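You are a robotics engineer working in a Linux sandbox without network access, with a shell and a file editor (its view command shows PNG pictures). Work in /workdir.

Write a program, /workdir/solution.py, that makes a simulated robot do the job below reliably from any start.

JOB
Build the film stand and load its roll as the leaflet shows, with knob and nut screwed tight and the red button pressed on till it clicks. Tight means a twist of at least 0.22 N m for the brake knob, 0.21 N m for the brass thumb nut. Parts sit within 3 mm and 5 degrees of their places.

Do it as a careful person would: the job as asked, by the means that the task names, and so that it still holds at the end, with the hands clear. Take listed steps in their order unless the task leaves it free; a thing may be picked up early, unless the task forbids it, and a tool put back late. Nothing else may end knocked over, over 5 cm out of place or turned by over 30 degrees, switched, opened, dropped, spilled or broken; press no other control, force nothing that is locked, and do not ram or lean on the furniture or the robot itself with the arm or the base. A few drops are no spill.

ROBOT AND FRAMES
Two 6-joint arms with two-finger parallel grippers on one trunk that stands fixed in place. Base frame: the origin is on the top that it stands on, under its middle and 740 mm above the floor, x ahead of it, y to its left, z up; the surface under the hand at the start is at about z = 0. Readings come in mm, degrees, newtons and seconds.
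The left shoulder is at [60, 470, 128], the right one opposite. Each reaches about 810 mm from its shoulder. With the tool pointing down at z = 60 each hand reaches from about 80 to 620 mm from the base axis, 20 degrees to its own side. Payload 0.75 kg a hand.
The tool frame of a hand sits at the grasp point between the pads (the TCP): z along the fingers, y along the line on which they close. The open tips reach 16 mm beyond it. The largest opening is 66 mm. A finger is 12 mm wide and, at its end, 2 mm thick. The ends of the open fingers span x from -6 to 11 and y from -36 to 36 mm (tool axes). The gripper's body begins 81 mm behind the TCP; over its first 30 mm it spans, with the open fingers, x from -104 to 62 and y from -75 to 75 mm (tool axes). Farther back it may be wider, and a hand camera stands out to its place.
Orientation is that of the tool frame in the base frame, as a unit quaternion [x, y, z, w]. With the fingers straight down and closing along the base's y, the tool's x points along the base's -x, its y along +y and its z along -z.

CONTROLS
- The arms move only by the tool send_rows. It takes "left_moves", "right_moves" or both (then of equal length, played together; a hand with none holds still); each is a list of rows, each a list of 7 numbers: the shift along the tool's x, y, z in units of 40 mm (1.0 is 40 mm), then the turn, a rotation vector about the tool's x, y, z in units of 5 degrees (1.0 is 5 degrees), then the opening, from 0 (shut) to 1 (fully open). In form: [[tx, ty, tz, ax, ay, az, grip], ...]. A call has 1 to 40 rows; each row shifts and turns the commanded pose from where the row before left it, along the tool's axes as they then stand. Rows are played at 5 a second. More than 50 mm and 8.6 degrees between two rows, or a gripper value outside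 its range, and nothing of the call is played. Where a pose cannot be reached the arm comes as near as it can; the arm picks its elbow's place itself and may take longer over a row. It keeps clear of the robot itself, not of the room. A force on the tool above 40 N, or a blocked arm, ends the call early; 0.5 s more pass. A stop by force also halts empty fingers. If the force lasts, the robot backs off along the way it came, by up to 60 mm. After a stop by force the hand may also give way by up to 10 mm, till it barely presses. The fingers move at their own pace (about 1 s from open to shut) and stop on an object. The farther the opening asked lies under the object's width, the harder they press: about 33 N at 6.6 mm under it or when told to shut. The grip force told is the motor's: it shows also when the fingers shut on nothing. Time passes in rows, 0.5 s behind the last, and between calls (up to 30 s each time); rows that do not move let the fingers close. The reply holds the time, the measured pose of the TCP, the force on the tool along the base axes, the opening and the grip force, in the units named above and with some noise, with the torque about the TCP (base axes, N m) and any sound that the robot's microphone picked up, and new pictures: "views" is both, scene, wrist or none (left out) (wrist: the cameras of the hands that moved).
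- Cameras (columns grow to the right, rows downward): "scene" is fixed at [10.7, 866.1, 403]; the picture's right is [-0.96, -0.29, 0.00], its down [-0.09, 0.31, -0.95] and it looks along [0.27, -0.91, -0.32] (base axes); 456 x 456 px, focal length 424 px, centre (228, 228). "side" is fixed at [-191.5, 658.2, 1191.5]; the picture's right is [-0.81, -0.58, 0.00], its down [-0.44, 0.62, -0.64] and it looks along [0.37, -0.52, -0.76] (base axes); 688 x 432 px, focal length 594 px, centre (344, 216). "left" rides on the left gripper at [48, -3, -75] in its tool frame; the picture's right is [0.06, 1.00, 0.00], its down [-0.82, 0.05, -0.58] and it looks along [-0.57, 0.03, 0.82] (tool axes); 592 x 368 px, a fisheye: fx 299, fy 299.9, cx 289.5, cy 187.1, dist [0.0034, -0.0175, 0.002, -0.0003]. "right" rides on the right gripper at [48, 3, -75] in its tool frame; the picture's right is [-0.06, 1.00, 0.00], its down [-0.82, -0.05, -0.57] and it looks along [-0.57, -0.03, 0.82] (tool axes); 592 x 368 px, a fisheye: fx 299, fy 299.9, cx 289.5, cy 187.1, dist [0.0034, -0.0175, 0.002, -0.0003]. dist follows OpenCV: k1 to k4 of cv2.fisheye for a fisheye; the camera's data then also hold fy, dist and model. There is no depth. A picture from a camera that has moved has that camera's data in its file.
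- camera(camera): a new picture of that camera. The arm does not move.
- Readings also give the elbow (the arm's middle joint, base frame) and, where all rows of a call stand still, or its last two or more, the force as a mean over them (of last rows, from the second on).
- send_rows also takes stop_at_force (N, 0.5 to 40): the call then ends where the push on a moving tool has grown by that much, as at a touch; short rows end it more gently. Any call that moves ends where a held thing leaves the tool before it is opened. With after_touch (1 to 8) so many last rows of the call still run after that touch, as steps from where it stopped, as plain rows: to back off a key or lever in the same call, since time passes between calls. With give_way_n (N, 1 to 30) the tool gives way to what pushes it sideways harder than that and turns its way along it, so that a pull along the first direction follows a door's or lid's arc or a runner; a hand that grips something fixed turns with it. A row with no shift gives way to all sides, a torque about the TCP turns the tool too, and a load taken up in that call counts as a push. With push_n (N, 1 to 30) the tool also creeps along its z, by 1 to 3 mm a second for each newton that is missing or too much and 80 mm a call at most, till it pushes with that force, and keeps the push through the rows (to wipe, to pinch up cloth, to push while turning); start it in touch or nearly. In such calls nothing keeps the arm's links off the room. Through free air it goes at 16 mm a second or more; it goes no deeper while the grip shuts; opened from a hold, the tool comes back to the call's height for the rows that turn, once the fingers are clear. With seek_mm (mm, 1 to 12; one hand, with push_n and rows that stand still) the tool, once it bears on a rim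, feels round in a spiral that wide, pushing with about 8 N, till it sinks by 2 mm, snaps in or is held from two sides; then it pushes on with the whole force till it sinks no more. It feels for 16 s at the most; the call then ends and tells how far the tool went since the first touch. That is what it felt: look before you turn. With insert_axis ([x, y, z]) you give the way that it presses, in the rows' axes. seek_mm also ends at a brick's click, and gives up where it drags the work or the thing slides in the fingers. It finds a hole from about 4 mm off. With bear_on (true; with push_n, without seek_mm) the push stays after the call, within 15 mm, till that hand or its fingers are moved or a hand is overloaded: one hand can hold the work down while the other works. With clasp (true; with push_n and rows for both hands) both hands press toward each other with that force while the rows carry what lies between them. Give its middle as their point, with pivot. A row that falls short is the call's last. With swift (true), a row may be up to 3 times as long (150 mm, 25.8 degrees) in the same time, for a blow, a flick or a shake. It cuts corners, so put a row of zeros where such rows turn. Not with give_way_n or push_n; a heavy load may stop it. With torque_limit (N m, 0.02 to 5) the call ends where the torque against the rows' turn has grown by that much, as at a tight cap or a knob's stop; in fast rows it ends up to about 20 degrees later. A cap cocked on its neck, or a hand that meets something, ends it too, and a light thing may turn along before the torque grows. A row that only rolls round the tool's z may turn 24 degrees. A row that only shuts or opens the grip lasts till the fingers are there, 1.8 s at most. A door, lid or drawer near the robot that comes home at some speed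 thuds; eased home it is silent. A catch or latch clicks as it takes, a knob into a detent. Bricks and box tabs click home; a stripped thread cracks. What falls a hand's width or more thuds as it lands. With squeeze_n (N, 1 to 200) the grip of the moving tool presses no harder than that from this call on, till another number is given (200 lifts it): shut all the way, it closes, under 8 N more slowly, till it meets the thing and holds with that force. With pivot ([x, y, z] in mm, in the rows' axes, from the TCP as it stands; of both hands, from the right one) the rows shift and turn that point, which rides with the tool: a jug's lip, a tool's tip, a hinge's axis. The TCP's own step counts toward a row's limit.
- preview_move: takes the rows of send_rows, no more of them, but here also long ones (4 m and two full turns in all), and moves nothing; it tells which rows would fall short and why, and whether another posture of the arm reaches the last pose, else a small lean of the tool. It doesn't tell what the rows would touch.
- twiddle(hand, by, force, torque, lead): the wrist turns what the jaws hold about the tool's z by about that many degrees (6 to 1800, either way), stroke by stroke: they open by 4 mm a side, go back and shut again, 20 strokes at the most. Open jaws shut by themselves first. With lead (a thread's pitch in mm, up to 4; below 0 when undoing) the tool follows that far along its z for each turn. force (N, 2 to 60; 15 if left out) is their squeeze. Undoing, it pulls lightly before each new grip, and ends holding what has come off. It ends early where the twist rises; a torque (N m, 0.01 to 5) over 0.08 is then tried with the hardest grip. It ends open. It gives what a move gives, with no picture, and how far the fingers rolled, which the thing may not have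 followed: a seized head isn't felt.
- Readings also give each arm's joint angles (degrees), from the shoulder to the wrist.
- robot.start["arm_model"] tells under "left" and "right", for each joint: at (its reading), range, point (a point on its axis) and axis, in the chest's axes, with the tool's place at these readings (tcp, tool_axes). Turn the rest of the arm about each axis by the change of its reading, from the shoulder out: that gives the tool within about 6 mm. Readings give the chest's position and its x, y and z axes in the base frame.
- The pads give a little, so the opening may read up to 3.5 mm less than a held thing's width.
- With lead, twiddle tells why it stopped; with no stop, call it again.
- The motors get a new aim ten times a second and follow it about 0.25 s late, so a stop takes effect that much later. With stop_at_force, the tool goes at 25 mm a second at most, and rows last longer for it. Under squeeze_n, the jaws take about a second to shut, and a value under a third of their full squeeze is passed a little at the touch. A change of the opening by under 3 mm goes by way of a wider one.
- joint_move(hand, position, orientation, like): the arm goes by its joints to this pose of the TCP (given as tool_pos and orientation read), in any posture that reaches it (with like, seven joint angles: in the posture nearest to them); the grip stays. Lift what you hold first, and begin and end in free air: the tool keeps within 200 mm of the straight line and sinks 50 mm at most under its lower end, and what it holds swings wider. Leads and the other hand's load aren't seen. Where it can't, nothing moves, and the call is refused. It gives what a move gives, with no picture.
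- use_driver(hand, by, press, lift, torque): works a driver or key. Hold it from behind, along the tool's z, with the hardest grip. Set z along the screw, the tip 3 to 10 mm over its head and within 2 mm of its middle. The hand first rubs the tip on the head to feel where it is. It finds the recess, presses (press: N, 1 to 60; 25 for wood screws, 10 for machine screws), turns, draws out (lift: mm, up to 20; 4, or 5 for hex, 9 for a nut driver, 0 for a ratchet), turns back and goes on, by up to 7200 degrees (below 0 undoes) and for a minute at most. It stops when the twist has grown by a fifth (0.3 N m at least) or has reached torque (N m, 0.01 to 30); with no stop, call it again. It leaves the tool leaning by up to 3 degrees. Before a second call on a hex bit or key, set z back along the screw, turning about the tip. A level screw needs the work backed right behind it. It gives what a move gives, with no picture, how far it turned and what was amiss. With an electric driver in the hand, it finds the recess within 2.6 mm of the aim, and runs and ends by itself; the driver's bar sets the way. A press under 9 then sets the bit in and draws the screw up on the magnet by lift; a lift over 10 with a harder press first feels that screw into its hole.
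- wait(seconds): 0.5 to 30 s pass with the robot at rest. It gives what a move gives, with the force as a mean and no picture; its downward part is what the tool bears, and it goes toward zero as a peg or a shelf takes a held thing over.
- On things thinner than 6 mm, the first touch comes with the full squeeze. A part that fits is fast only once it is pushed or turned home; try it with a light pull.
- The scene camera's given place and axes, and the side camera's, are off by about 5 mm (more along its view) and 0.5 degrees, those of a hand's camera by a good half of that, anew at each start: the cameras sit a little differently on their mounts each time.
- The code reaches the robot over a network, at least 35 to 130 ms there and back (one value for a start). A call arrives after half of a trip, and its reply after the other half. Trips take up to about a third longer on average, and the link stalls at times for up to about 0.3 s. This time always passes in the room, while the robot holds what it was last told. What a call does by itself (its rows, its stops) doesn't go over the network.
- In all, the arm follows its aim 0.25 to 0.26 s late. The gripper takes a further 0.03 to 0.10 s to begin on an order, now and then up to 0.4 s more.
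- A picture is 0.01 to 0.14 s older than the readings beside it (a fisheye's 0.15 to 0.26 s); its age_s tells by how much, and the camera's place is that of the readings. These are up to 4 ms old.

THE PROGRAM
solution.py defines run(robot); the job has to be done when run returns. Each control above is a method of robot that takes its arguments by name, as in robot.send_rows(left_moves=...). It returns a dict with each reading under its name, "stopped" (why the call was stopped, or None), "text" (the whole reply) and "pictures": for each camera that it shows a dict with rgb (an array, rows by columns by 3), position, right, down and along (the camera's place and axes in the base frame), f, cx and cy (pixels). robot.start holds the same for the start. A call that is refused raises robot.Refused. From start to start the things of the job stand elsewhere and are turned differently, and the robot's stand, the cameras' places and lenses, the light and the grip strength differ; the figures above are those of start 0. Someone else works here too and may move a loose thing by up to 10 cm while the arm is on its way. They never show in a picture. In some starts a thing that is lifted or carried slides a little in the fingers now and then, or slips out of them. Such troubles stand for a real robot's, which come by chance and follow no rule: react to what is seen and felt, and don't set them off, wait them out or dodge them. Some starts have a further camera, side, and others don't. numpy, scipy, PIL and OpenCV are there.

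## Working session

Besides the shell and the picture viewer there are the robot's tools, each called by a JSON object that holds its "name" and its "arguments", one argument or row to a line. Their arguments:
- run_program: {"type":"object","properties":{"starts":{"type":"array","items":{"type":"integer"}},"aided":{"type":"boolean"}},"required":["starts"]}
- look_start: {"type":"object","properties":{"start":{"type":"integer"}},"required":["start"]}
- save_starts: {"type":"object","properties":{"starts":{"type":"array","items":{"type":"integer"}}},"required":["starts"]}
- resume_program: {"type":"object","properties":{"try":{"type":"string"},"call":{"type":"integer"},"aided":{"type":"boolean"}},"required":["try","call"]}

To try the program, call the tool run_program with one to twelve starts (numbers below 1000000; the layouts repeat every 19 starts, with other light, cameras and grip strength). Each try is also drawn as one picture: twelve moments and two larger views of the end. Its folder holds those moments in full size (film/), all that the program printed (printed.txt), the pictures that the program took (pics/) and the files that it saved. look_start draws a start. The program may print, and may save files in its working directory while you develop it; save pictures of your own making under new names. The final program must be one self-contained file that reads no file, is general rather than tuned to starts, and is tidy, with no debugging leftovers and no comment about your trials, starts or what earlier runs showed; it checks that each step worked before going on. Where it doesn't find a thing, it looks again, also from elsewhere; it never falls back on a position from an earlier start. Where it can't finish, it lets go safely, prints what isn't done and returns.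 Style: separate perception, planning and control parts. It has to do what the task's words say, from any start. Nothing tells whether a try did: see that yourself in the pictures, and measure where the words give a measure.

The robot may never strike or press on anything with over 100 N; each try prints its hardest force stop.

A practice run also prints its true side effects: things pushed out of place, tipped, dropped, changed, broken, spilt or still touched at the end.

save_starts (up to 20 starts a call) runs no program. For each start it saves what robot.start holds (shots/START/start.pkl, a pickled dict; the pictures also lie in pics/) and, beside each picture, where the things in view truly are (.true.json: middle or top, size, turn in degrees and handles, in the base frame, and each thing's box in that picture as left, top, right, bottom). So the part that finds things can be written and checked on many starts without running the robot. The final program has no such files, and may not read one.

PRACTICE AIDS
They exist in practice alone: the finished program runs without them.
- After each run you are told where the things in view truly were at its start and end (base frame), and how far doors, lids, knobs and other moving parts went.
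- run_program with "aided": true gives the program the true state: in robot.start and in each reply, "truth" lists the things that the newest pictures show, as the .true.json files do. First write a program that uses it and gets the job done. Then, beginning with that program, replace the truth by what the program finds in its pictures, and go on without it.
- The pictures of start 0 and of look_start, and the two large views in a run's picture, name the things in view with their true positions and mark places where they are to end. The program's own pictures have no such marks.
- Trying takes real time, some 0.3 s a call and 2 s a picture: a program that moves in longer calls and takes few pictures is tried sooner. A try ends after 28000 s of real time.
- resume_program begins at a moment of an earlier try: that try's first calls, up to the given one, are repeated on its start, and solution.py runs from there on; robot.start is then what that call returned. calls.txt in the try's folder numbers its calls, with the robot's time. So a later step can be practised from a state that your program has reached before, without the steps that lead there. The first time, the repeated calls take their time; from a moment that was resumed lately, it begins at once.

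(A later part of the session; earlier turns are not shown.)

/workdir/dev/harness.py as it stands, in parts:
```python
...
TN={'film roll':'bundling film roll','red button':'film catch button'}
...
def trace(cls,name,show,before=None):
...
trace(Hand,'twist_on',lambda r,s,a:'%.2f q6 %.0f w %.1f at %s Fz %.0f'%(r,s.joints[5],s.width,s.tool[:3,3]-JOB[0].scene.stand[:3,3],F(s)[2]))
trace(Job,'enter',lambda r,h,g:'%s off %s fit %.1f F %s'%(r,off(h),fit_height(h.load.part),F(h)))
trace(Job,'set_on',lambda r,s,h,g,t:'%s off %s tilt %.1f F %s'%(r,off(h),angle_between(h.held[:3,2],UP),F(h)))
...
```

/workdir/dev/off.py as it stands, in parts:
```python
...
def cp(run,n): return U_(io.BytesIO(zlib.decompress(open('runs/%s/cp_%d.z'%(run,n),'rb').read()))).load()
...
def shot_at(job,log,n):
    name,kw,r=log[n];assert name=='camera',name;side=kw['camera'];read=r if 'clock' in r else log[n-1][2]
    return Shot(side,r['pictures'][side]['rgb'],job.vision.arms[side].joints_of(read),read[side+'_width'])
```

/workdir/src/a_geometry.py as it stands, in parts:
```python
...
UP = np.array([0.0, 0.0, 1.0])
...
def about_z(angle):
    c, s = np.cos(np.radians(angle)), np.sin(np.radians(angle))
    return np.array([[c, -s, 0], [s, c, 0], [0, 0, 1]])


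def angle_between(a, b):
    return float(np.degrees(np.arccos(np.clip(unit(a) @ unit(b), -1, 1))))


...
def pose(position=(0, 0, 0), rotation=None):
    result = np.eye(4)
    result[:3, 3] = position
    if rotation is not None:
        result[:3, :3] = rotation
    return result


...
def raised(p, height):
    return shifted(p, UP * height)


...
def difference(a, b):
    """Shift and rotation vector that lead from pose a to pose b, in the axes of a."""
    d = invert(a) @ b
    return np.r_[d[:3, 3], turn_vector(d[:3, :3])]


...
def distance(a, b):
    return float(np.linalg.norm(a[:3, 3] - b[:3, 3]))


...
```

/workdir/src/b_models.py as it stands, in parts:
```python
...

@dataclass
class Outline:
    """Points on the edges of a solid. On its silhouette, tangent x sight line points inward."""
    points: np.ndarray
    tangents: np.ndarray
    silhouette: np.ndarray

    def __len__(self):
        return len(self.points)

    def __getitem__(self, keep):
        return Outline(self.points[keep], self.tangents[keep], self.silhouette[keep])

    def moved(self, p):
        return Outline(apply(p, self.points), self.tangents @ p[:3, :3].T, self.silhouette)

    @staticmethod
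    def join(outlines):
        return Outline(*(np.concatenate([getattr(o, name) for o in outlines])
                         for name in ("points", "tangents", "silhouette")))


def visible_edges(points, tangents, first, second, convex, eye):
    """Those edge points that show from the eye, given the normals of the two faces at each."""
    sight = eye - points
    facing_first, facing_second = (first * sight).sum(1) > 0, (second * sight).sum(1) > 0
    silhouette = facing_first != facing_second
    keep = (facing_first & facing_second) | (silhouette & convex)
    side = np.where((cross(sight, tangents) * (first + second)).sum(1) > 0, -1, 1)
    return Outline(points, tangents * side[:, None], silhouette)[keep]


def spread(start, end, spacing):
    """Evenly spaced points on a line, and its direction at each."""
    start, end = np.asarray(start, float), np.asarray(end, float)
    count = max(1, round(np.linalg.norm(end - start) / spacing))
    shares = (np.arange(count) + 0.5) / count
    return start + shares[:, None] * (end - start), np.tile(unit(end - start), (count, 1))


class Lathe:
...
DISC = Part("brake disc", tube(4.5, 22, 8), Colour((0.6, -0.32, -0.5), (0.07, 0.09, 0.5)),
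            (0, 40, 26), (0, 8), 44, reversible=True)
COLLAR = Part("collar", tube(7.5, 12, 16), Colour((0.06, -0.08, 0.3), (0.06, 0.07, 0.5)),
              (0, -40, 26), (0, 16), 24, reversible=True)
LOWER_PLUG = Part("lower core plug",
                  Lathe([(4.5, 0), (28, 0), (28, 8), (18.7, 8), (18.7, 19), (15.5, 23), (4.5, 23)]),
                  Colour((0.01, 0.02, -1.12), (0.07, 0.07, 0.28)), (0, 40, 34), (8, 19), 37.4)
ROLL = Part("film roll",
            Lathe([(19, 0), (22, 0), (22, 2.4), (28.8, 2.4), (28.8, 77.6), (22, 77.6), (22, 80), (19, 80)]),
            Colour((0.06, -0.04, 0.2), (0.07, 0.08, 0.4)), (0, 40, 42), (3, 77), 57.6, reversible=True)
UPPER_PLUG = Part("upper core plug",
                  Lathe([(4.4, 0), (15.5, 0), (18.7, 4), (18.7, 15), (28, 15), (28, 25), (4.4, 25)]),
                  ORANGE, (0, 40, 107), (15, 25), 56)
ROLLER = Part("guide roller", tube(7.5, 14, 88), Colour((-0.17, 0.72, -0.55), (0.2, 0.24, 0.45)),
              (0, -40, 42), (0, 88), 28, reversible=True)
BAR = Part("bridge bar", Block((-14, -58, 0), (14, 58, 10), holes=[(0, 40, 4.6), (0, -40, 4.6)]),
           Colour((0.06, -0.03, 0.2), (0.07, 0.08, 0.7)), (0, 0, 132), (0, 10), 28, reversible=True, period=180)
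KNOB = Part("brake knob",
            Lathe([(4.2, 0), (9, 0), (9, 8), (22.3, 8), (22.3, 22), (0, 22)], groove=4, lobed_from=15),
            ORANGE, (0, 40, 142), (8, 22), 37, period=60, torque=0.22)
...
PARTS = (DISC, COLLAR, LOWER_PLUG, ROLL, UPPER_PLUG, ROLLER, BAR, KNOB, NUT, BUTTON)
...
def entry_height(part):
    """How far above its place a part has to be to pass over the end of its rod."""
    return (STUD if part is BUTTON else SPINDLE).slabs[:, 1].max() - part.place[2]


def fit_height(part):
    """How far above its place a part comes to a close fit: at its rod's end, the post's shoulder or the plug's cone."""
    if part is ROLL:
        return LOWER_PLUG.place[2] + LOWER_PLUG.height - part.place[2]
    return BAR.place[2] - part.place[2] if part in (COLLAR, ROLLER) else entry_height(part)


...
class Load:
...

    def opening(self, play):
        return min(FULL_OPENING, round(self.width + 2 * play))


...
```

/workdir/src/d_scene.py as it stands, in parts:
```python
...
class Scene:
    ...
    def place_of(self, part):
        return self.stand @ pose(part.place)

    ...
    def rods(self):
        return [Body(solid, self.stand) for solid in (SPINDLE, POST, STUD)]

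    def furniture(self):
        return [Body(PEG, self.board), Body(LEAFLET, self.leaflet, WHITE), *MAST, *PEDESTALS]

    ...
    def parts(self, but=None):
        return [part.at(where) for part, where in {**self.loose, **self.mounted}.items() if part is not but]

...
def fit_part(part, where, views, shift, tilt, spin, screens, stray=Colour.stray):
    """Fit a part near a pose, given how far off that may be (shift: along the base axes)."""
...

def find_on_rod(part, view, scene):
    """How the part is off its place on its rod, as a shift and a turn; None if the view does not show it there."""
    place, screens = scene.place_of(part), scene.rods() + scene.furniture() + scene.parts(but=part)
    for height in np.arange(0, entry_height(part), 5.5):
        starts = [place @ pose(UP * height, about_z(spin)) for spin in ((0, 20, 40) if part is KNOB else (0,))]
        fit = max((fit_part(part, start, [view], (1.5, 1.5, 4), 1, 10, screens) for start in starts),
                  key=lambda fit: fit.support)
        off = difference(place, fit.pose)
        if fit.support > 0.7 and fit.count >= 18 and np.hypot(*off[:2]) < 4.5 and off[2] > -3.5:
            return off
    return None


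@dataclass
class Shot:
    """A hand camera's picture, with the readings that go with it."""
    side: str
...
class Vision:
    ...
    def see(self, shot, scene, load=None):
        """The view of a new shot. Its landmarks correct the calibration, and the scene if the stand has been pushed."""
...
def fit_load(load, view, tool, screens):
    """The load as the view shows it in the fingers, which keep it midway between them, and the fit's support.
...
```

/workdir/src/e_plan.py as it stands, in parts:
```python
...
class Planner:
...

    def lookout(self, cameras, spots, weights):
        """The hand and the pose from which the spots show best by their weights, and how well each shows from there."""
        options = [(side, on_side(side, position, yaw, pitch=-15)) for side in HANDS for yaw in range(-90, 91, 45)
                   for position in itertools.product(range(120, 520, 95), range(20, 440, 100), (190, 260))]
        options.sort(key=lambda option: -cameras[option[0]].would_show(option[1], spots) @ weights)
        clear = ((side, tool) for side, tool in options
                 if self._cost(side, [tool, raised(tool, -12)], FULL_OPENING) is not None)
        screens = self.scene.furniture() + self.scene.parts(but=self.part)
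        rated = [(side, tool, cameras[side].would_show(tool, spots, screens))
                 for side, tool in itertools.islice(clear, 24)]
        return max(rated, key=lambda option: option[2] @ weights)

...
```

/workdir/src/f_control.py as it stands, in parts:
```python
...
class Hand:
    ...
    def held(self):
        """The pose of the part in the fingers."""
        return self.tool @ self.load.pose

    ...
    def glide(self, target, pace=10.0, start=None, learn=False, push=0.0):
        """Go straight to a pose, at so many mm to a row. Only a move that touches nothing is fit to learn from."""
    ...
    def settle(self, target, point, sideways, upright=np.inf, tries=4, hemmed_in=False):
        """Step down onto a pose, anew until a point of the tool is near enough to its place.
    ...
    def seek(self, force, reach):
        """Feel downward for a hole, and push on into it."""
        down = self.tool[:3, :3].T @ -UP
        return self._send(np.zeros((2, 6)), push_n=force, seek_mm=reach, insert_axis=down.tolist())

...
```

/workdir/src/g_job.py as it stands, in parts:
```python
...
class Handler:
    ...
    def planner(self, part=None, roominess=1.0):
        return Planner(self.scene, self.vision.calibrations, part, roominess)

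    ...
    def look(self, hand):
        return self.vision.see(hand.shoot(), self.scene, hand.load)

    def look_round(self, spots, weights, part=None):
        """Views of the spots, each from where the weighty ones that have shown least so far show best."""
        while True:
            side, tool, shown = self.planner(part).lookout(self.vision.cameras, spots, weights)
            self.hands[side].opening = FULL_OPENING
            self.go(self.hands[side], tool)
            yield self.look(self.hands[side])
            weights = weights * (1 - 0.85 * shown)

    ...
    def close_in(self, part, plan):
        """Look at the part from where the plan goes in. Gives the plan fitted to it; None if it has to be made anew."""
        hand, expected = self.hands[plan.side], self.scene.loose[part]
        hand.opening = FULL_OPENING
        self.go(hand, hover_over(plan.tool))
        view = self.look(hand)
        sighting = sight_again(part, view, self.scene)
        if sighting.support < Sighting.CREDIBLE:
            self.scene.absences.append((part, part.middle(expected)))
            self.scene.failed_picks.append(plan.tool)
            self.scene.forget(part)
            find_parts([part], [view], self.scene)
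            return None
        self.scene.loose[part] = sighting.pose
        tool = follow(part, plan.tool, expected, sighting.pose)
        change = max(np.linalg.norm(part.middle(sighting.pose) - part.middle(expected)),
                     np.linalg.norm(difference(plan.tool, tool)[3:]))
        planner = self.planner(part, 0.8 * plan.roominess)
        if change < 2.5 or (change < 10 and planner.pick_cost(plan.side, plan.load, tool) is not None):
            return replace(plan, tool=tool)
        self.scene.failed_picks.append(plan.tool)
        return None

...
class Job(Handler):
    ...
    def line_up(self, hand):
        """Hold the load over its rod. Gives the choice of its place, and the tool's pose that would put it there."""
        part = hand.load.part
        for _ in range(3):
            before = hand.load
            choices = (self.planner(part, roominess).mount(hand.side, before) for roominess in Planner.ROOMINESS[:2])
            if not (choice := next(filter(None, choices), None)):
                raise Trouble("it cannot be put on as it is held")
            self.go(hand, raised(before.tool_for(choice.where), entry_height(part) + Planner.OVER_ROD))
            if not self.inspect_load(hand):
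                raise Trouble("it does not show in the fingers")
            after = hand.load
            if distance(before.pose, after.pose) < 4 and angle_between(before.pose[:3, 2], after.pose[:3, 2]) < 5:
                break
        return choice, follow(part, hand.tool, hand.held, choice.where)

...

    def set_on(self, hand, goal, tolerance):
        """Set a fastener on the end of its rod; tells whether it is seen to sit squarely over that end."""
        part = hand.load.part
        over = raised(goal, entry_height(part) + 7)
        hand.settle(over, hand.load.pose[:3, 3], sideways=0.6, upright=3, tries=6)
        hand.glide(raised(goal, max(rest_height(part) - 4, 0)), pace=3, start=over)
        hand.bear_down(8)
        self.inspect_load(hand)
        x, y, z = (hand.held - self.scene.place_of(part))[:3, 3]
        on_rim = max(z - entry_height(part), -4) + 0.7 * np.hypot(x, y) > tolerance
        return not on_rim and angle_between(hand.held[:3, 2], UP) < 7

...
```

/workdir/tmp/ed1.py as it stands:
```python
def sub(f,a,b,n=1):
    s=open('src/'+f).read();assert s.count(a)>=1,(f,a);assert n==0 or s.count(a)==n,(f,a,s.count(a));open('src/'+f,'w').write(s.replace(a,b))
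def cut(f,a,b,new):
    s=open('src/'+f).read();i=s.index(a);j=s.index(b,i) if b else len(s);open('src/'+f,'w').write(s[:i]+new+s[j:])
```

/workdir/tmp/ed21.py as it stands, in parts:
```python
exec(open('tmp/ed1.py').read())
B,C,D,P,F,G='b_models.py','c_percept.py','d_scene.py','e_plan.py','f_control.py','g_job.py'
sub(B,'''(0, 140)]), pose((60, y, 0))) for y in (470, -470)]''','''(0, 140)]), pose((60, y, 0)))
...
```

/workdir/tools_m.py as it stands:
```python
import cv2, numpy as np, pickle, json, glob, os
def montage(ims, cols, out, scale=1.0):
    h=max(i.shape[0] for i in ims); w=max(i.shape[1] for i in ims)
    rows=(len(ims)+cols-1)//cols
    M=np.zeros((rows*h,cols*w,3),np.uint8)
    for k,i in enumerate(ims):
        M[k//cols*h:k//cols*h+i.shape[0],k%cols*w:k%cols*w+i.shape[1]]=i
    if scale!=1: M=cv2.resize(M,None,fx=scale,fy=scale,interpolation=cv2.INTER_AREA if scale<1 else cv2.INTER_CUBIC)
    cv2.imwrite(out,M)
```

```bash
cd /workdir && cat > tmp/ed22.py <<'E'
exec(open('tmp/ed1.py').read())
B,C,D,P,F,G='b_models.py','c_percept.py','d_scene.py','e_plan.py','f_control.py','g_job.py'
cut(B,'def fit_height(part):','@dataclass\nclass Load','''def catch_heights(part):
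    """The heights above its place at which a part may catch as it goes down.

    That is at its rod's end, on the post's shoulder or on the plug's cone; a plug may also catch deep in its bore.
    """
    if part is ROLL:
        return [LOWER_PLUG.place[2] + LOWER_PLUG.height - part.place[2]]
    if part in (COLLAR, ROLLER):
        return [BAR.place[2] - part.place[2]]
    return [entry_height(part) - depth for depth in ((0, 19) if part in (LOWER_PLUG, UPPER_PLUG) else (0,))]


''')
sub(B,'''    def opening(self, play):
''','''    def sits_like(self, other):
        return distance(self.pose, other.pose) < 4 and angle_between(self.pose[:3, 2], other.pose[:3, 2]) < 5

    def opening(self, play):
''')
cut(D,'def find_on_rod(','@dataclass\nclass Shot','''def find_on_rod(part, view, scene):
    """How the part is off its place on its rod, as a shift and a turn; None if the view does not show it there."""
    place, screens = scene.place_of(part), scene.rods() + scene.furniture() + scene.parts(but=part)
    best, most = None, 0.52
    for height in np.arange(0, entry_height(part), 5.5):
        for spin in (0, 20, 40) if part is KNOB else (0,):
            fit = fit_part(part, place @ pose(UP * height, about_z(spin)), [view], (1.5, 1.5, 4), 1, 10, screens)
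            off = difference(place, fit.pose)
            if fit.support > most and fit.count >= 18 and np.hypot(*off[:2]) < 4.5 and off[2] > -3.5:
                best, most = off, fit.support
        if most > 0.7:
            break
    return best


''')
sub(P,'''    def lookout(self, cameras, spots, weights):
        """The hand and the pose from which the spots show best by their weights, and how well each shows from there."""
''','''    def lookout(self, cameras, spots, weights, visited):
        """The hand and the pose from which the spots show best by their weights, and how well each shows from there.

        The pose lies away from those just visited.
        """
''')
sub(P,'''        options.sort(key=lambda option: -cameras''','''        options = [(side, tool) for side, tool in options if all(distance(tool, other) > 110 for other in visited)]
        options.sort(key=lambda option: -cameras''')
sub(G,'''        while True:
            side, tool, shown = self.planner(part).lookout(self.vision.cameras, spots, weights)
''','''        visited = []
        while True:
            side, tool, shown = self.planner(part).lookout(self.vision.cameras, spots, weights, visited[-2:])
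            visited.append(tool)
''')
cut(G,'        view = self.look(hand)\n        load, support = fit_load','    @staticmethod\n    def release','''        view = self.look(hand)
        load, support = fit_load(hand.load, view, hand.tool, self.scene.rods())
        made_out = support > (0.48 if load.sits_like(hand.load) else 0.58)
        if made_out:
            hand.load = load
        return made_out

''')
sub(G,'''            after = hand.load
            if distance(before.pose, after.pose) < 4 and angle_between(before.pose[:3, 2], after.pose[:3, 2]) < 5:
''','''            if hand.load.sits_like(before):
''')
cut(G,'    @staticmethod\n    def enter(','    def set_on(','''    @staticmethod
    def get_past(hand, goal, height):
        """Lower the load past a height above its place, feeling for the way if it catches; tells whether it did."""
        def is_past():
            return hand.held[2, 3] < hand.load.part.place[2] + height - 3.5

        if not is_past():
            hand.glide(raised(goal, height - 12), pace=3, start=raised(goal, height + 7))
        if not is_past():
            hand.glide(raised(goal, height + 3))
            hand.seek(force=6, reach=5)
        return is_past()

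    def enter(self, hand, goal):
        """Bring the load over its rod and into its close fit; tells whether it went in."""
        part, foot = hand.load.part, hand.load.pose[:3, 3]
        over, heights = raised(goal, entry_height(part) + 7), catch_heights(part)
        hand.settle(over, foot, sideways=0.7)
        if heights[0] < entry_height(part):
            hand.glide(raised(goal, heights[0] + 17), pace=6, start=over)
            hand.settle(raised(goal, heights[0] + 7), foot, sideways=0.9, tries=3, hemmed_in=True)
        return all(self.get_past(hand, goal, height) for height in heights)

''')
E
python3 tmp/ed22.py && grep -n fit_height src/* dev/harness.py; sed -i "s/trace(Job,'enter',lambda r,h,g:'%s off %s fit %.1f F %s'%(r,off(h),fit_height(h.load.part),F(h)))/trace(Job,'get_past',lambda r,h,g,z:'%s off %s fit %.1f F %s'%(r,off(h),z,F(h)))/" dev/harness.py; grep -n "get_past" dev/harness.py; awk 'length>120{print FILENAME":"FNR}' src/*.py; sh tmp/sec.sh 020_start7 'advance brass thumb nut' 14 200; grep -n "find_on_rod" runs/020_start5/trace.txt | grep -A3 n360 | cut -c1-150
```

```text
dev/harness.py:62:trace(Job,'enter',lambda r,h,g:'%s off %s fit %.1f F %s'%(r,off(h),fit_height(h.load.part),F(h)))
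62:trace(Job,'get_past',lambda r,h,g,z:'%s off %s fit %.1f F %s'%(r,off(h),z,F(h)))
CP 356 advance brass thumb nut t 660.9 cpu 73 15:22:32
 plan right b-12 h14 c2.2 
 close_in n360 ok brass thumb nut [ 271. -358.2 6.8] t0 true ([265.0, -362.0, 8.0], 0, -45.0)
 grip n364 w 29.1/29.4 miss [-0.5 -0.8 -0.1]
 fit_load n368 0.92 b-12 h15 moved [ 0.9 -0. -0.2 0.1 -0.3 0. ] true ([402.0, -40.0, 175.0], 0, -74.0)
 settle n371 miss [-0.2 0.5 -3.6]
 seek n374 [2.7 7.2 7.1] ['the right tool went since the first touch: [2.7, 5.9, -1.1]']
 enter n374 True off [2.7 7.2 7.1] fit 9.2 F [ 4.4 3.7 16.4]
 release n377 [-1. 0.3 7.9] [-2.5 -1.6 5.7]
 [379 send_rows stopped: None heard: thud]
CP 380 advance brass thumb nut t 719.9 cpu 76 15:24:34
 find_on_rod n382 None true ([290.0, -104.0, 20.0], 180, 74.0)
 find_on_rod n386 None true ([290.0, -104.0, 20.0], 180, 74.0)
 find_on_rod n389 None true ([290.0, -104.0, 20.0], 180, 74.0)
146:   find_on_rod n360 None reg True true ([347.0, -47.0, 154.0], 43, -180.0)
147:   find_on_rod n363 None reg True true ([347.0, -47.0, 154.0], 43, -180.0)
148:   find_on_rod n366 None reg True true ([347.0, -47.0, 154.0], 43, -180.0)
149:   find_on_rod n369 None reg True true ([347.0, -47.0, 154.0], 43, -180.0)
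```

```bash
cd /workdir && cat > tmp/w10.py <<'E'
exec(open('dev/off.py').read())
import re
PN={p.name:p for p in PARTS};TN={'film roll':'bundling film roll','red button':'film catch button'}
cnt=0
for run in sys.argv[1:]:
    tr=open(f'runs/{run}/trace.txt').read();want={}
    for m in re.finditer(r'CP (\d+) advance (.*?) t [^\n]*\n((?: +find_on_rod n\d+ [^\n]*\n)+)(?=CP|RECOVER|END)',tr):
        for n in re.findall(r'find_on_rod n(\d+)',m[3]): want[int(n)]=(int(m[1]),PN[m[2]])
    f=open(f'runs/{run}/log.pkl','rb');prev=None;n=0;truth={};last=None
    while n<=max(want):
        e=pickle.load(f);truth.update({t['name']:t for t in e[2].get('truth') or []})
        if n in want:
            if last!=want[n][0]: job=cp(run,want[n][0]);last=want[n][0]
            part=want[n][1];v=job.vision.see(shot_at(job,{n:e,n-1:prev},n),job.scene);sc=job.scene
            off=find_on_rod(part,v,sc);t=truth[TN.get(part.name,part.name)];tz=t['centre'][2]-part.place[2]-part.height/2;cnt+=1
            if (off is None and part not in (DISC,ROLLER)) or (off is not None and abs(off[2]-tz)>1.8): print(run,n,part.name,None if off is None else off[:3].round(1),'true z %.1f'%tz,'tilt',t['tilt'],flush=True)
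        prev=e;n+=1
print(cnt)
E
R=$(cd runs; ls -d 030_* 022_* 020_*); (python3 tmp/w10.py $(echo "$R" | head -14) > tmp/o1.txt & python3 tmp/w10.py $(echo "$R" | tail -14) > tmp/o2.txt; wait) 2>&1 | tail -5; cat tmp/o1.txt tmp/o2.txt
```

```text
020_start1 398 brake knob [ 1.   0.7 -2.2] true z 0.0 tilt 0
020_start5 171 guide roller [-0.4  1.   2.7] true z 0.0 tilt 0
020_start5 360 brass thumb nut None true z 4.0 tilt 43
020_start5 363 brass thumb nut None true z 4.0 tilt 43
020_start5 366 brass thumb nut None true z 4.0 tilt 43
020_start5 369 brass thumb nut None true z 4.0 tilt 43
020_start7 382 brass thumb nut None true z -130.0 tilt 180
020_start7 386 brass thumb nut None true z -130.0 tilt 180
020_start7 389 brass thumb nut None true z -130.0 tilt 180
020_start7 392 brass thumb nut None true z -130.0 tilt 180
022_start11 138 film roll None true z 0.0 tilt 180
022_start11 201 guide roller [-0.7  0.8  3.2] true z 0.0 tilt 0
181
022_start5 169 guide roller [-0.5  1.   3.1] true z 0.0 tilt 0
030_start24 179 guide roller [-0.7  1.   3. ] true z 0.0 tilt 0
030_start30 125 film roll None true z 0.0 tilt 180
030_start37 310 brake knob [-0.9 -0.6  3.2] true z 5.0 tilt 0
183
```

```bash
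cd /workdir && ls && ls src && wc -l src/*.py && cat tmp/w10.py && grep -n "def find_on_rod" -A70 src/*.py
```

```text
bak
build.py
data
dev
kin0.py
pics
runs
shots
solution.py
src
start0
tmp
tools_m.py
a_geometry.py
b_models.py
c_percept.py
d_scene.py
e_plan.py
f_control.py
g_job.py
   117 src/a_geometry.py
   471 src/b_models.py
   304 src/c_percept.py
   440 src/d_scene.py
   325 src/e_plan.py
   191 src/f_control.py
   478 src/g_job.py
  2326 total
exec(open('dev/off.py').read())
import re
PN={p.name:p for p in PARTS};TN={'film roll':'bundling film roll','red button':'film catch button'}
cnt=0
for run in sys.argv[1:]:
    tr=open(f'runs/{run}/trace.txt').read();want={}
    for m in re.finditer(r'CP (\d+) advance (.*?) t [^\n]*\n((?: +find_on_rod n\d+ [^\n]*\n)+)(?=CP|RECOVER|END)',tr):
        for n in re.findall(r'find_on_rod n(\d+)',m[3]): want[int(n)]=(int(m[1]),PN[m[2]])
    f=open(f'runs/{run}/log.pkl','rb');prev=None;n=0;truth={};last=None
    while n<=max(want):
        e=pickle.load(f);truth.update({t['name']:t for t in e[2].get('truth') or []})
        if n in want:
            if last!=want[n][0]: job=cp(run,want[n][0]);last=want[n][0]
            part=want[n][1];v=job.vision.see(shot_at(job,{n:e,n-1:prev},n),job.scene);sc=job.scene
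            off=find_on_rod(part,v,sc);t=truth[TN.get(part.name,part.name)];tz=t['centre'][2]-part.place[2]-part.height/2;cnt+=1
            if (off is None and part not in (DISC,ROLLER)) or (off is not None and abs(off[2]-tz)>1.8): print(run,n,part.name,None if off is None else off[:3].round(1),'true z %.1f'%tz,'tilt',t['tilt'],flush=True)
        prev=e;n+=1
print(cnt)
src/d_scene.py:313:def find_on_rod(part, view, scene):
src/d_scene.py-314-    """How the part is off its place on its rod, as a shift and a turn; None if the view does not show it there."""
src/d_scene.py-315-    place, screens = scene.place_of(part), scene.rods() + scene.furniture() + scene.parts(but=part)
src/d_scene.py-316-    best, most = None, 0.52
src/d_scene.py-317-    for height in np.arange(0, entry_height(part), 5.5):
src/d_scene.py-318-        for spin in (0, 20, 40) if part is KNOB else (0,):
src/d_scene.py-319-            fit = fit_part(part, place @ pose(UP * height, about_z(spin)), [view], (1.5, 1.5, 4), 1, 10, screens)
src/d_scene.py-320-            off = difference(place, fit.pose)
src/d_scene.py-321-            if fit.support > most and fit.count >= 18 and np.hypot(*off[:2]) < 4.5 and off[2] > -3.5:
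src/d_scene.py-322-                best, most = off, fit.support
src/d_scene.py-323-        if most > 0.7:
src/d_scene.py-324-            break
src/d_scene.py-325-    return best
src/d_scene.py-326-
src/d_scene.py-327-
src/d_scene.py-328-@dataclass
src/d_scene.py-329-class Shot:
src/d_scene.py-330-    """A hand camera's picture, with the readings that go with it."""
src/d_scene.py-331-    side: str
src/d_scene.py-332-    rgb: np.ndarray
src/d_scene.py-333-    joints: np.ndarray
src/d_scene.py-334-    opening: float
src/d_scene.py-335-
src/d_scene.py-336-
src/d_scene.py-337-class Vision:
src/d_scene.py-338-    """Turns the hand cameras' shots into views whose poses are true to the stand."""
src/d_scene.py-339-
src/d_scene.py-340-    def __init__(self, start):
src/d_scene.py-341-        self.arms = {side: Arm(side, start) for side in HANDS}
src/d_scene.py-342-        self.cameras = {side: HandCamera(side, start) for side in HANDS}
src/d_scene.py-343-        self.calibrations = {side: Calibration(self.arms[side]) for side in HANDS}
src/d_scene.py-344-
src/d_scene.py-345-    def tool_in(self, shot):
src/d_scene.py-346-        return self.calibrations[shot.side].true_pose(shot.joints)
src/d_scene.py-347-
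src/d_scene.py-348-    def view(self, shot):
src/d_scene.py-349-        return self.cameras[shot.side].view(shot.rgb, self.tool_in(shot), shot.opening)
src/d_scene.py-350-
src/d_scene.py-351-    def _calibrated(self, shot, fit):
src/d_scene.py-352-        """The view of a shot, once the calibration has taken in its fit."""
src/d_scene.py-353-        if fit:
src/d_scene.py-354-            self.calibrations[shot.side].correct(fit.pose, fit.covariance)
src/d_scene.py-355-        return self.view(shot)
src/d_scene.py-356-
src/d_scene.py-357-    def see(self, shot, scene, load=None):
src/d_scene.py-358-        """The view of a new shot. Its landmarks correct the calibration, and the scene if the stand has been pushed."""
src/d_scene.py-359-        tool, covariance = self.calibrations[shot.side].predict(shot.joints)
src/d_scene.py-360-        view, held = self.view(shot), [load.body(tool)] if load else []
src/d_scene.py-361-        fit = register(view, tool, covariance, scene, held)
src/d_scene.py-362-        fitted = self.cameras[shot.side].view(shot.rgb, fit.pose, shot.opening) if fit else view
src/d_scene.py-363-        if (stand := find_pushed_stand(fitted, scene, held)) is not None:
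src/d_scene.py-364-            scene.move_stand(stand)
src/d_scene.py-365-            fit = register(view, tool, covariance, scene, held)
src/d_scene.py-366-        return self._calibrated(shot, fit)
src/d_scene.py-367-
src/d_scene.py-368-    def _stand_in(self, shot):
src/d_scene.py-369-        if (stand := find_stand(self.view(shot))) is None:
src/d_scene.py-370-            raise Trouble(f"the {shot.side} camera does not show the stand")
src/d_scene.py-371-        return stand
src/d_scene.py-372-
src/d_scene.py-373-    def _attune(self, shot):
src/d_scene.py-374-        """Find a camera's grey and its pose on the tool, by a shot of the stand."""
src/d_scene.py-375-        camera, grey = self.cameras[shot.side], board_colour(self.view(shot), Scene(self._stand_in(shot)))
src/d_scene.py-376-        if grey is None:
src/d_scene.py-377-            raise Trouble(f"the {shot.side} camera shows too little of the board")
src/d_scene.py-378-        camera.grey = grey
src/d_scene.py-379-        if not camera.find_mount(shot.rgb, shot.opening):
src/d_scene.py-380-            raise Trouble(f"the {shot.side} camera does not make out its fingers")
src/d_scene.py-381-
src/d_scene.py-382-    def _calibrate(self, shots, scene, shift, yaw):
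src/d_scene.py-383-        """Calibrate an arm afresh by its shots, and give their views."""
```

```bash
cd /workdir && cat src/g_job.py
```

```text
# ======================================================================================
# The job
# ======================================================================================

class Handler:
    """Moves the hands about the bench: to look for parts, to take them and to set them down."""
    # Positions of the left hand, and its yaw and pitch at the lookouts. The right hand's are mirrored.
    PARKING = (330, 450, 260)
    STAND_LOOKOUTS = (((330, 110, 270), -50, 0), ((250, 110, 280), -50, -10),
                      ((400, 150, 250), -40, 10), ((300, 30, 280), -70, 0))
    LOOKOUTS = (((170, 190, 270), -10, -15), ((290, 230, 270), 0, -15),
                ((400, 230, 260), 0, -10), ((490, 250, 220), 10, 0))
    MOST_LOOKS = 14

    def __init__(self, robot):
        self.link, self.vision, self.scene = Link(robot), Vision(robot.start), None
        self.hands = {side: Hand(self.link, side, self.vision) for side in HANDS}
        self.parked = set()

    def planner(self, part=None, roominess=1.0):
        return Planner(self.scene, self.vision.calibrations, part, roominess)

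    def _travel(self, hand, tool):
        end = hand.joints_for(tool)
        if self.scene is None:
            hand.travel([end])
        else:
            opening = round(max(hand.width, hand.opening))
            hand.travel(self.planner().route(hand.side, hand.joints, end, opening, hand.load))

    def go(self, hand, tool):
        """Take the hand to a pose by a clear route, once the other hand is out of the way."""
        for other in self.hands.values():
            if other is not hand:
                self.park(other)
        self.parked.discard(hand.side)
        self._travel(hand, tool)

    def park(self, hand):
        if hand.side not in self.parked:
            self._travel(hand, on_side(hand.side, self.PARKING))
            self.parked.add(hand.side)

    def look(self, hand):
        return self.vision.see(hand.shoot(), self.scene, hand.load)

    def look_round(self, spots, weights, part=None):
        """Views of the spots, each from where the weighty ones that have shown least so far show best."""
        visited = []
        while True:
            side, tool, shown = self.planner(part).lookout(self.vision.cameras, spots, weights, visited[-2:])
            visited.append(tool)
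            self.hands[side].opening = FULL_OPENING
            self.go(self.hands[side], tool)
            yield self.look(self.hands[side])
            weights = weights * (1 - 0.85 * shown)

    def _shoot_from(self, hand, lookout):
        self.go(hand, on_side(hand.side, *lookout))
        return hand.shoot()

    def _find_stand(self):
        """Set up the scene by a round of shots with each hand; gives those shots and their views."""
        for first in self.STAND_LOOKOUTS:
            series = [[self._shoot_from(hand, lookout) for lookout in (first, *self.LOOKOUTS)]
                      for hand in self.hands.values()]
            try:
                self.scene, views = self.vision.first_scene(series)
                return sum(series, []), views
            except Trouble as trouble:
                print(f"stand: {trouble}")
        raise Trouble("the stand is nowhere to be seen")

    def survey(self):
        """Find the stand and the parts."""
        shots, views = self._find_stand()
        find_parts(PARTS, views, self.scene)
        spots = self.scene.work_area()
        shown = [self.vision.cameras[shot.side].would_show(self.vision.tool_in(shot), spots, self.scene.parts())
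                 for shot in shots]
        self._search(PARTS, spots, np.prod(1 - 0.85 * np.array(shown), axis=0), self.scene.stand[:3, 3], reach=350)

    def _search(self, parts, spots, weights, centre, reach):
        """Look round till the parts are found, most of all within reach of the centre."""
        near = np.exp(-0.5 * (np.linalg.norm((spots - centre)[:, :2], axis=1) / reach) ** 2)
        views = self.look_round(spots, weights * (0.02 + near))
        for _ in range(self.MOST_LOOKS):
            if all(part in self.scene.loose for part in parts):
                return
            find_parts(parts, [next(views)], self.scene)

    def search(self, part):
        """Look for a part that is lost, beginning where it was last seen."""
        spots, centre = self.scene.work_area(), self.scene.last_seen.get(part, self.scene.stand[:3, 3])
        self._search([part], spots, np.ones(len(spots)), centre, reach=80)
        if part not in self.scene.loose:
            self.scene.absences.clear()
            raise Trouble("it is nowhere to be seen")

    def close_in(self, part, plan):
        """Look at the part from where the plan goes in. Gives the plan fitted to it; None if it has to be made anew."""
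        hand, expected = self.hands[plan.side], self.scene.loose[part]
        hand.opening = FULL_OPENING
        self.go(hand, hover_over(plan.tool))
        view = self.look(hand)
        sighting = sight_again(part, view, self.scene)
        if sighting.support < Sighting.CREDIBLE:
            self.scene.absences.append((part, part.middle(expected)))
            self.scene.failed_picks.append(plan.tool)
            self.scene.forget(part)
            find_parts([part], [view], self.scene)
            return None
        self.scene.loose[part] = sighting.pose
        tool = follow(part, plan.tool, expected, sighting.pose)
        change = max(np.linalg.norm(part.middle(sighting.pose) - part.middle(expected)),
                     np.linalg.norm(difference(plan.tool, tool)[3:]))
        planner = self.planner(part, 0.8 * plan.roominess)
        if change < 2.5 or (change < 10 and planner.pick_cost(plan.side, plan.load, tool) is not None):
            return replace(plan, tool=tool)
        self.scene.failed_picks.append(plan.tool)
        return None

    def grip(self, plan):
        """Go in from the hover and close on the part."""
        hand, part = self.hands[plan.side], plan.load.part
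        hand.opening = self.planner(part, plan.roominess).pick_opening(plan.load)
        hand.glide(plan.tool @ pose(-UP * 30), learn=True)
        hand.glide(plan.tool @ pose(-UP * 12), pace=6, learn=True)
        hand.glide(plan.tool, pace=4)
        if distance(hand.tool, plan.tool) > 3:
            hand.settle(plan.tool, PAD_MIDDLE, sideways=3, upright=2, tries=3)
        if distance(hand.tool, plan.tool) > 5:
            raise Trouble("the fingers do not get round it")
        load = replace(plan.load, pose=invert(hand.tool) @ plan.tool @ plan.load.pose)
        load.pose[1, 3] -= part.middle(load.pose)[1]
        hand.set_opening(0)
        if not -4.5 < hand.width - load.width < (7 if part is KNOB else 2):
            raise Trouble("the fingers did not close on it")
        hand.load = load
        self.scene.forget(part)
        return hand

    def inspect_load(self, hand):
        """See how the part sits in the fingers; tells whether it could be made out."""
        view = self.look(hand)
        load, support = fit_load(hand.load, view, hand.tool, self.scene.rods())
        made_out = support > (0.48 if load.sits_like(hand.load) else 0.58)
        if made_out:
            hand.load = load
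        return made_out

    @staticmethod
    def release(hand):
        """Let go. The button is let go while the hand still bears on it, as easing off first can pull it up."""
        part, opening, hand.load = hand.load.part, hand.load.opening(Planner.RELEASE_PLAY), None
        if part is not BUTTON:
            hand.relax()
        hand.set_opening(opening)

    def set_down(self, hand, where):
        part = hand.load.part
        self.go(hand, raised(hand.load.tool_for(where), 35))
        self.inspect_load(hand)
        goal = follow(part, hand.tool, hand.held, where)
        hand.glide(raised(goal, 14), learn=True)
        hand.glide(goal, pace=3, push=3)
        self.release(hand)
        self.scene.loose[part] = where
        hand.glide(hover_over(goal))

    def back_off(self, hand):
        """Draw the hand up out of whatever it is in; a part that it holds comes off its rod."""
        height = 45.0
        if hand.load and self.scene.ground(hand.held[:3, 3]) == PLATE_TOP:
            height = hand.load.part.place[2] + entry_height(hand.load.part) + Planner.OVER_ROD - hand.held[2, 3]
        elif not hand.load and hand.opening < hand.width + 3:
            hand.set_opening(min(FULL_OPENING, hand.width + 12))
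        hand.relax()
        for rise in np.arange(height, 0, -10):
            if self.planner().posture(hand.side, raised(hand.tool, rise)) is not None:
                hand.glide(raised(hand.tool, rise))
                break


class Job(Handler):
    """Builds the stand, part by part."""
    MOST_STEPS, MOST_TROUBLES, MOST_STROKES = 40, 10, 12
    SIGHT_ERROR = 3.0
    FREE_TWIST, BEARING = 0.14, 12.0
    # By how much the mean of so many readings has to pass a part's mark, for the wrist's friction and their noise.
    TWIST_MARGINS = {1: 0.3, 2: 0.18, 5: 0.12}

    def __init__(self, robot):
        super().__init__(robot)
        self.checked, self.tight = set(), set()

    def build(self):
        self.survey()
        for part in PARTS:
            if not self.stays_in_reach(part):
                self.persist(part, self.move_aside, self.stays_in_reach)
        for part in PARTS:
            self.persist(part, self.advance, self.is_done)

    def persist(self, part, take_step, is_reached):
        """Take steps with a part till the aim is reached, setting things right after each trouble."""
        troubles = 0
        for _ in range(self.MOST_STEPS):
            try:
                if any(hand.load for hand in self.hands.values()):
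                    raise Trouble("a hand is not free")
                take_step(part)
            except Trouble as trouble:
                print(f"{part.name}: {trouble}")
                troubles += 1
                self.recover()
            if is_reached(part):
                return
            if troubles == self.MOST_TROUBLES:
                break
        raise Trouble(f"no way on was found with the {part.name}")

    def recover(self):
        """Get the hands free and empty."""
        for hand in self.hands.values():
            for _ in range(0 if hand.side in self.parked else 3):
                try:
                    self.free(hand)
                    break
                except Trouble as trouble:
                    print(f"{hand.side} hand: {trouble}")

    def free(self, hand):
        if hand.load and hand.has_lost_load:
            part, held, hand.load = hand.load.part, hand.held, None
            self.scene.last_seen[part] = part.middle(held)
            if np.hypot(*(held - self.scene.place_of(part))[:2, 3]) < 20:
                self.scene.mounted[part] = self.scene.place_of(part)
        self.back_off(hand)
        if hand.load:
            self.set_down(hand, self.planner(hand.load.part).resting_place(hand.side, hand.load))

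    def stays_in_reach(self, part):
        """False if the part lies so near the stand that it can be taken now, but not once those before it are on."""
        where = self.scene.loose.get(part)
        if where is None or distance(where, self.scene.stand) > 160:
            return True
        later = Planner(self.scene.with_mounted(PARTS[:PARTS.index(part)]), self.vision.calibrations, part)
        return later.can_take(where) or not self.planner(part).can_take(where)

    def move_aside(self, part):
        if not (plan := self.planner(part).by_stopover(self.scene.loose[part])):
            raise Trouble("there is no way to move it aside")
        self.carry(part, plan)

    def is_done(self, part):
        if part not in self.checked or self.scene.height_on_rod(part) > 1:
            return False
        return self.link.has_clicked if part is BUTTON else part in self.tight or not part.torque

    def advance(self, part):
        """Take the next step with the part, by where it is now."""
        if part in self.scene.loose:
            self.carry(part, self.plan_for(part))
        elif part not in self.scene.mounted:
            self.search(part)
        elif part not in self.checked:
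            self.check(part)
        elif part.torque:
            self.screw(part)
        else:
            self.push_home(part)

    def plan_for(self, part):
        """The best plan for a loose part. Failing one, it is looked at anew, and the hand makes do with less room."""
        for roominess in Planner.ROOMINESS:
            planner, where = self.planner(part, roominess), self.scene.loose[part]
            if plan := planner.direct(where) or planner.by_stopover(where):
                return replace(plan, roominess=roominess)
            self.scene.forget(part)
            spots = apply(where, part.skin)
            find_parts([part], list(itertools.islice(self.look_round(spots, np.ones(len(spots))), 2)), self.scene)
            if part not in self.scene.loose:
                self.scene.absences.append((part, part.middle(where)))
                raise Trouble("it is not where it seemed to be")
        self.scene.absences.append((part, part.middle(self.scene.loose[part])))
        self.scene.forget(part)
        raise Trouble("there is no way to take it")

    def carry(self, part, plan):
        """Take a loose part to its rod, or to its stopover."""
        try:
            if fitted := self.close_in(part, plan):
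                hand = self.grip(fitted)
                hand.glide(raised(hand.tool, 40))
                if plan.stopover is None:
                    self.mount(hand)
                else:
                    self.set_down(hand, plan.stopover)
        except Trouble:
            self.scene.failed_picks.append(plan.tool)
            raise

    def line_up(self, hand):
        """Hold the load over its rod. Gives the choice of its place, and the tool's pose that would put it there."""
        part = hand.load.part
        for _ in range(3):
            before = hand.load
            choices = (self.planner(part, roominess).mount(hand.side, before) for roominess in Planner.ROOMINESS[:2])
            if not (choice := next(filter(None, choices), None)):
                raise Trouble("it cannot be put on as it is held")
            self.go(hand, raised(before.tool_for(choice.where), entry_height(part) + Planner.OVER_ROD))
            if not self.inspect_load(hand):
                raise Trouble("it does not show in the fingers")
            if hand.load.sits_like(before):
                break
        return choice, follow(part, hand.tool, hand.held, choice.where)

    @staticmethod
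    def get_past(hand, goal, height):
        """Lower the load past a height above its place, feeling for the way if it catches; tells whether it did."""
        def is_past():
            return hand.held[2, 3] < hand.load.part.place[2] + height - 3.5

        if not is_past():
            hand.glide(raised(goal, height - 12), pace=3, start=raised(goal, height + 7))
        if not is_past():
            hand.glide(raised(goal, height + 3))
            hand.seek(force=6, reach=5)
        return is_past()

    def enter(self, hand, goal):
        """Bring the load over its rod and into its close fit; tells whether it went in."""
        part, foot = hand.load.part, hand.load.pose[:3, 3]
        over, heights = raised(goal, entry_height(part) + 7), catch_heights(part)
        hand.settle(over, foot, sideways=0.7)
        if heights[0] < entry_height(part):
            hand.glide(raised(goal, heights[0] + 17), pace=6, start=over)
            hand.settle(raised(goal, heights[0] + 7), foot, sideways=0.9, tries=3, hemmed_in=True)
        return all(self.get_past(hand, goal, height) for height in heights)

    def set_on(self, hand, goal, tolerance):
        """Set a fastener on the end of its rod; tells whether it is seen to sit squarely over that end."""
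        part = hand.load.part
        over = raised(goal, entry_height(part) + 7)
        hand.settle(over, hand.load.pose[:3, 3], sideways=0.6, upright=3, tries=6)
        hand.glide(raised(goal, max(rest_height(part) - 4, 0)), pace=3, start=over)
        hand.bear_down(8)
        self.inspect_load(hand)
        x, y, z = (hand.held - self.scene.place_of(part))[:3, 3]
        on_rim = max(z - entry_height(part), -4) + 0.7 * np.hypot(x, y) > tolerance
        return not on_rim and angle_between(hand.held[:3, 2], UP) < 7

    def seat(self, hand, goal, drop):
        """Bring the load as far down as the fingers can, let go and draw up. The button is pressed till it clicks."""
        part = hand.load.part
        if part is BUTTON:
            for force in range(14, 45, 6):
                if not self.link.has_clicked:
                    hand.bear_down(force)
        elif not part.torque:
            hand.glide(raised(goal, drop), pace=6)
            if not drop:
                hand.glide(raised(goal, -1), push=6)
        self.scene.mounted[part] = raised(self.scene.place_of(part), rest_height(part))
        self.release(hand)
        hand.glide(raised(goal, entry_height(part) + Planner.OVER_ROD), pace=12)

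    def mount(self, hand):
        """Put the load on its rod."""
        self.link.sounds.clear()
        for attempt in range(4):
            choice, goal = self.line_up(hand)
            is_on = self.set_on(hand, goal, 0.5 * attempt) if hand.load.part in FASTENERS else self.enter(hand, goal)
            if is_on:
                self.seat(hand, goal, choice.drop)
                return
            self.back_off(hand)
        raise Trouble("it does not go onto its rod")

    def check(self, part):
        """See whether the part is on its rod, and how high: from where the hand is, then from elsewhere."""
        spots = apply(self.scene.mounted[part], part.skin * [1.3, 1.3, 1])
        here = (self.look(hand) for hand in self.hands.values() if hand.side not in self.parked)
        for view in itertools.islice(itertools.chain(here, self.look_round(spots, np.ones(len(spots)), part)), 4):
            if (off := find_on_rod(part, view, self.scene)) is not None:
                height, spin = off[2] if off[2] > self.SIGHT_ERROR else 0, off[5] if part is KNOB else 0
                self.scene.mounted[part] = self.scene.place_of(part) @ pose(UP * height, about_z(spin))
                self.checked.add(part)
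                return
        self.scene.forget(part)
        self.tight.discard(part)
        raise Trouble("it does not show on its rod")

    def push_home(self, part):
        """Take hold of a part that has not gone home on its rod, and push it down."""
        self.checked.discard(part)
        plan = self.planner(part).direct(self.scene.mounted[part])
        if not plan:
            raise Trouble("it has not gone home, and the fingers cannot get at it")
        drop = self.planner(part).mount(plan.side, plan.load).drop
        goal = raised(plan.tool, -self.scene.height_on_rod(part))
        self.hands[plan.side].opening = FULL_OPENING
        self.go(self.hands[plan.side], hover_over(plan.tool))
        self.look(self.hands[plan.side])
        self.seat(self.grip(plan), goal, drop)

    def take_hold(self, hand, part, axis):
        """Turn the open hand back by whole lobes of the knob, and grip the part where it is seen. Gives its height."""
        hand.roll(-KNOB.period * ((hand.joints[5] + 160) // KNOB.period), pace=24)
        off = find_on_rod(part, self.look(hand), self.scene)
        off = np.zeros(6) if off is None else off
        centre = apply(self.scene.place_of(part), (*off[:2], Planner.TURNING_HEIGHT))
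        tool = pose(centre, swing(hand.tool[:3, 2], axis) @ hand.tool[:3, :3])
        hand.settle(tool, (0, 0, 0), sideways=0.9, upright=2.5, tries=5)
        hand.set_opening(0)
        if hand.width < part.width - 4:
            raise Trouble("the fingers did not close on it")
        return off[2]

    def stroke(self, hand, part, pace):
        """Turn on as far as the wrist goes, and tell whether the part is tight.

        It is turned at one go while it runs free, else in small steps. The hand bears down all the while,
        which keeps the stand from turning along.
        """
        hand.bear_down(self.BEARING)
        twists = [0.0, hand.twist_on(5)]
        while hand.joints[5] < 152 and hand.width > part.width - 4 and len(twists) < 30:
            runs_free = max(twists[-3:]) < self.FREE_TWIST
            if runs_free and hand.roll(153 - hand.joints[5], pace, torque_limit=self.FREE_TWIST)["stopped"]:
                hand.bear_down(self.BEARING)
            twists.append(hand.twist_on(5))
            if any(sum(twists[-count:]) / count > part.torque + margin for count, margin in self.TWIST_MARGINS.items()):
                return True
        return False

    def screw(self, part):
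        """Run a part down its thread stroke by stroke, till the twist is well over its mark."""
        side, tool = self.planner().turning(part)
        hand = self.hands[side]
        self.checked.discard(part)
        hand.opening = turning_opening(part)
        self.go(hand, raised(tool, 10))
        for _ in range(self.MOST_STROKES):
            height = self.take_hold(hand, part, tool[:3, 2])
            tight = self.stroke(hand, part, pace=16 if height > 2 else 9)
            hand.relax()
            hand.set_opening(turning_opening(part))
            hand.glide(raised(hand.tool, 10))
            if tight:
                self.tight.add(part)
                return
        raise Trouble("it does not get tight")

    def stand_clear(self):
        """Put down whatever is held, and take the hands away."""
        if any(hand.load for hand in self.hands.values()):
            self.recover()
        for hand in self.hands.values():
            try:
                if hand.load:
                    self.release(hand)
                self.park(hand)
            except Trouble as trouble:
                print(f"The {hand.side} hand could not be parked: {trouble}")


def run(robot):
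    job = Job(robot)
    try:
        job.build()
        print("The film stand is built and loaded.")
    except Exception as trouble:  # Whatever ends the job, the hands let go safely.
        print(f"Stopped: {trouble}. Not done:", ", ".join(part.name for part in PARTS if not job.is_done(part)))
    job.stand_clear()
```

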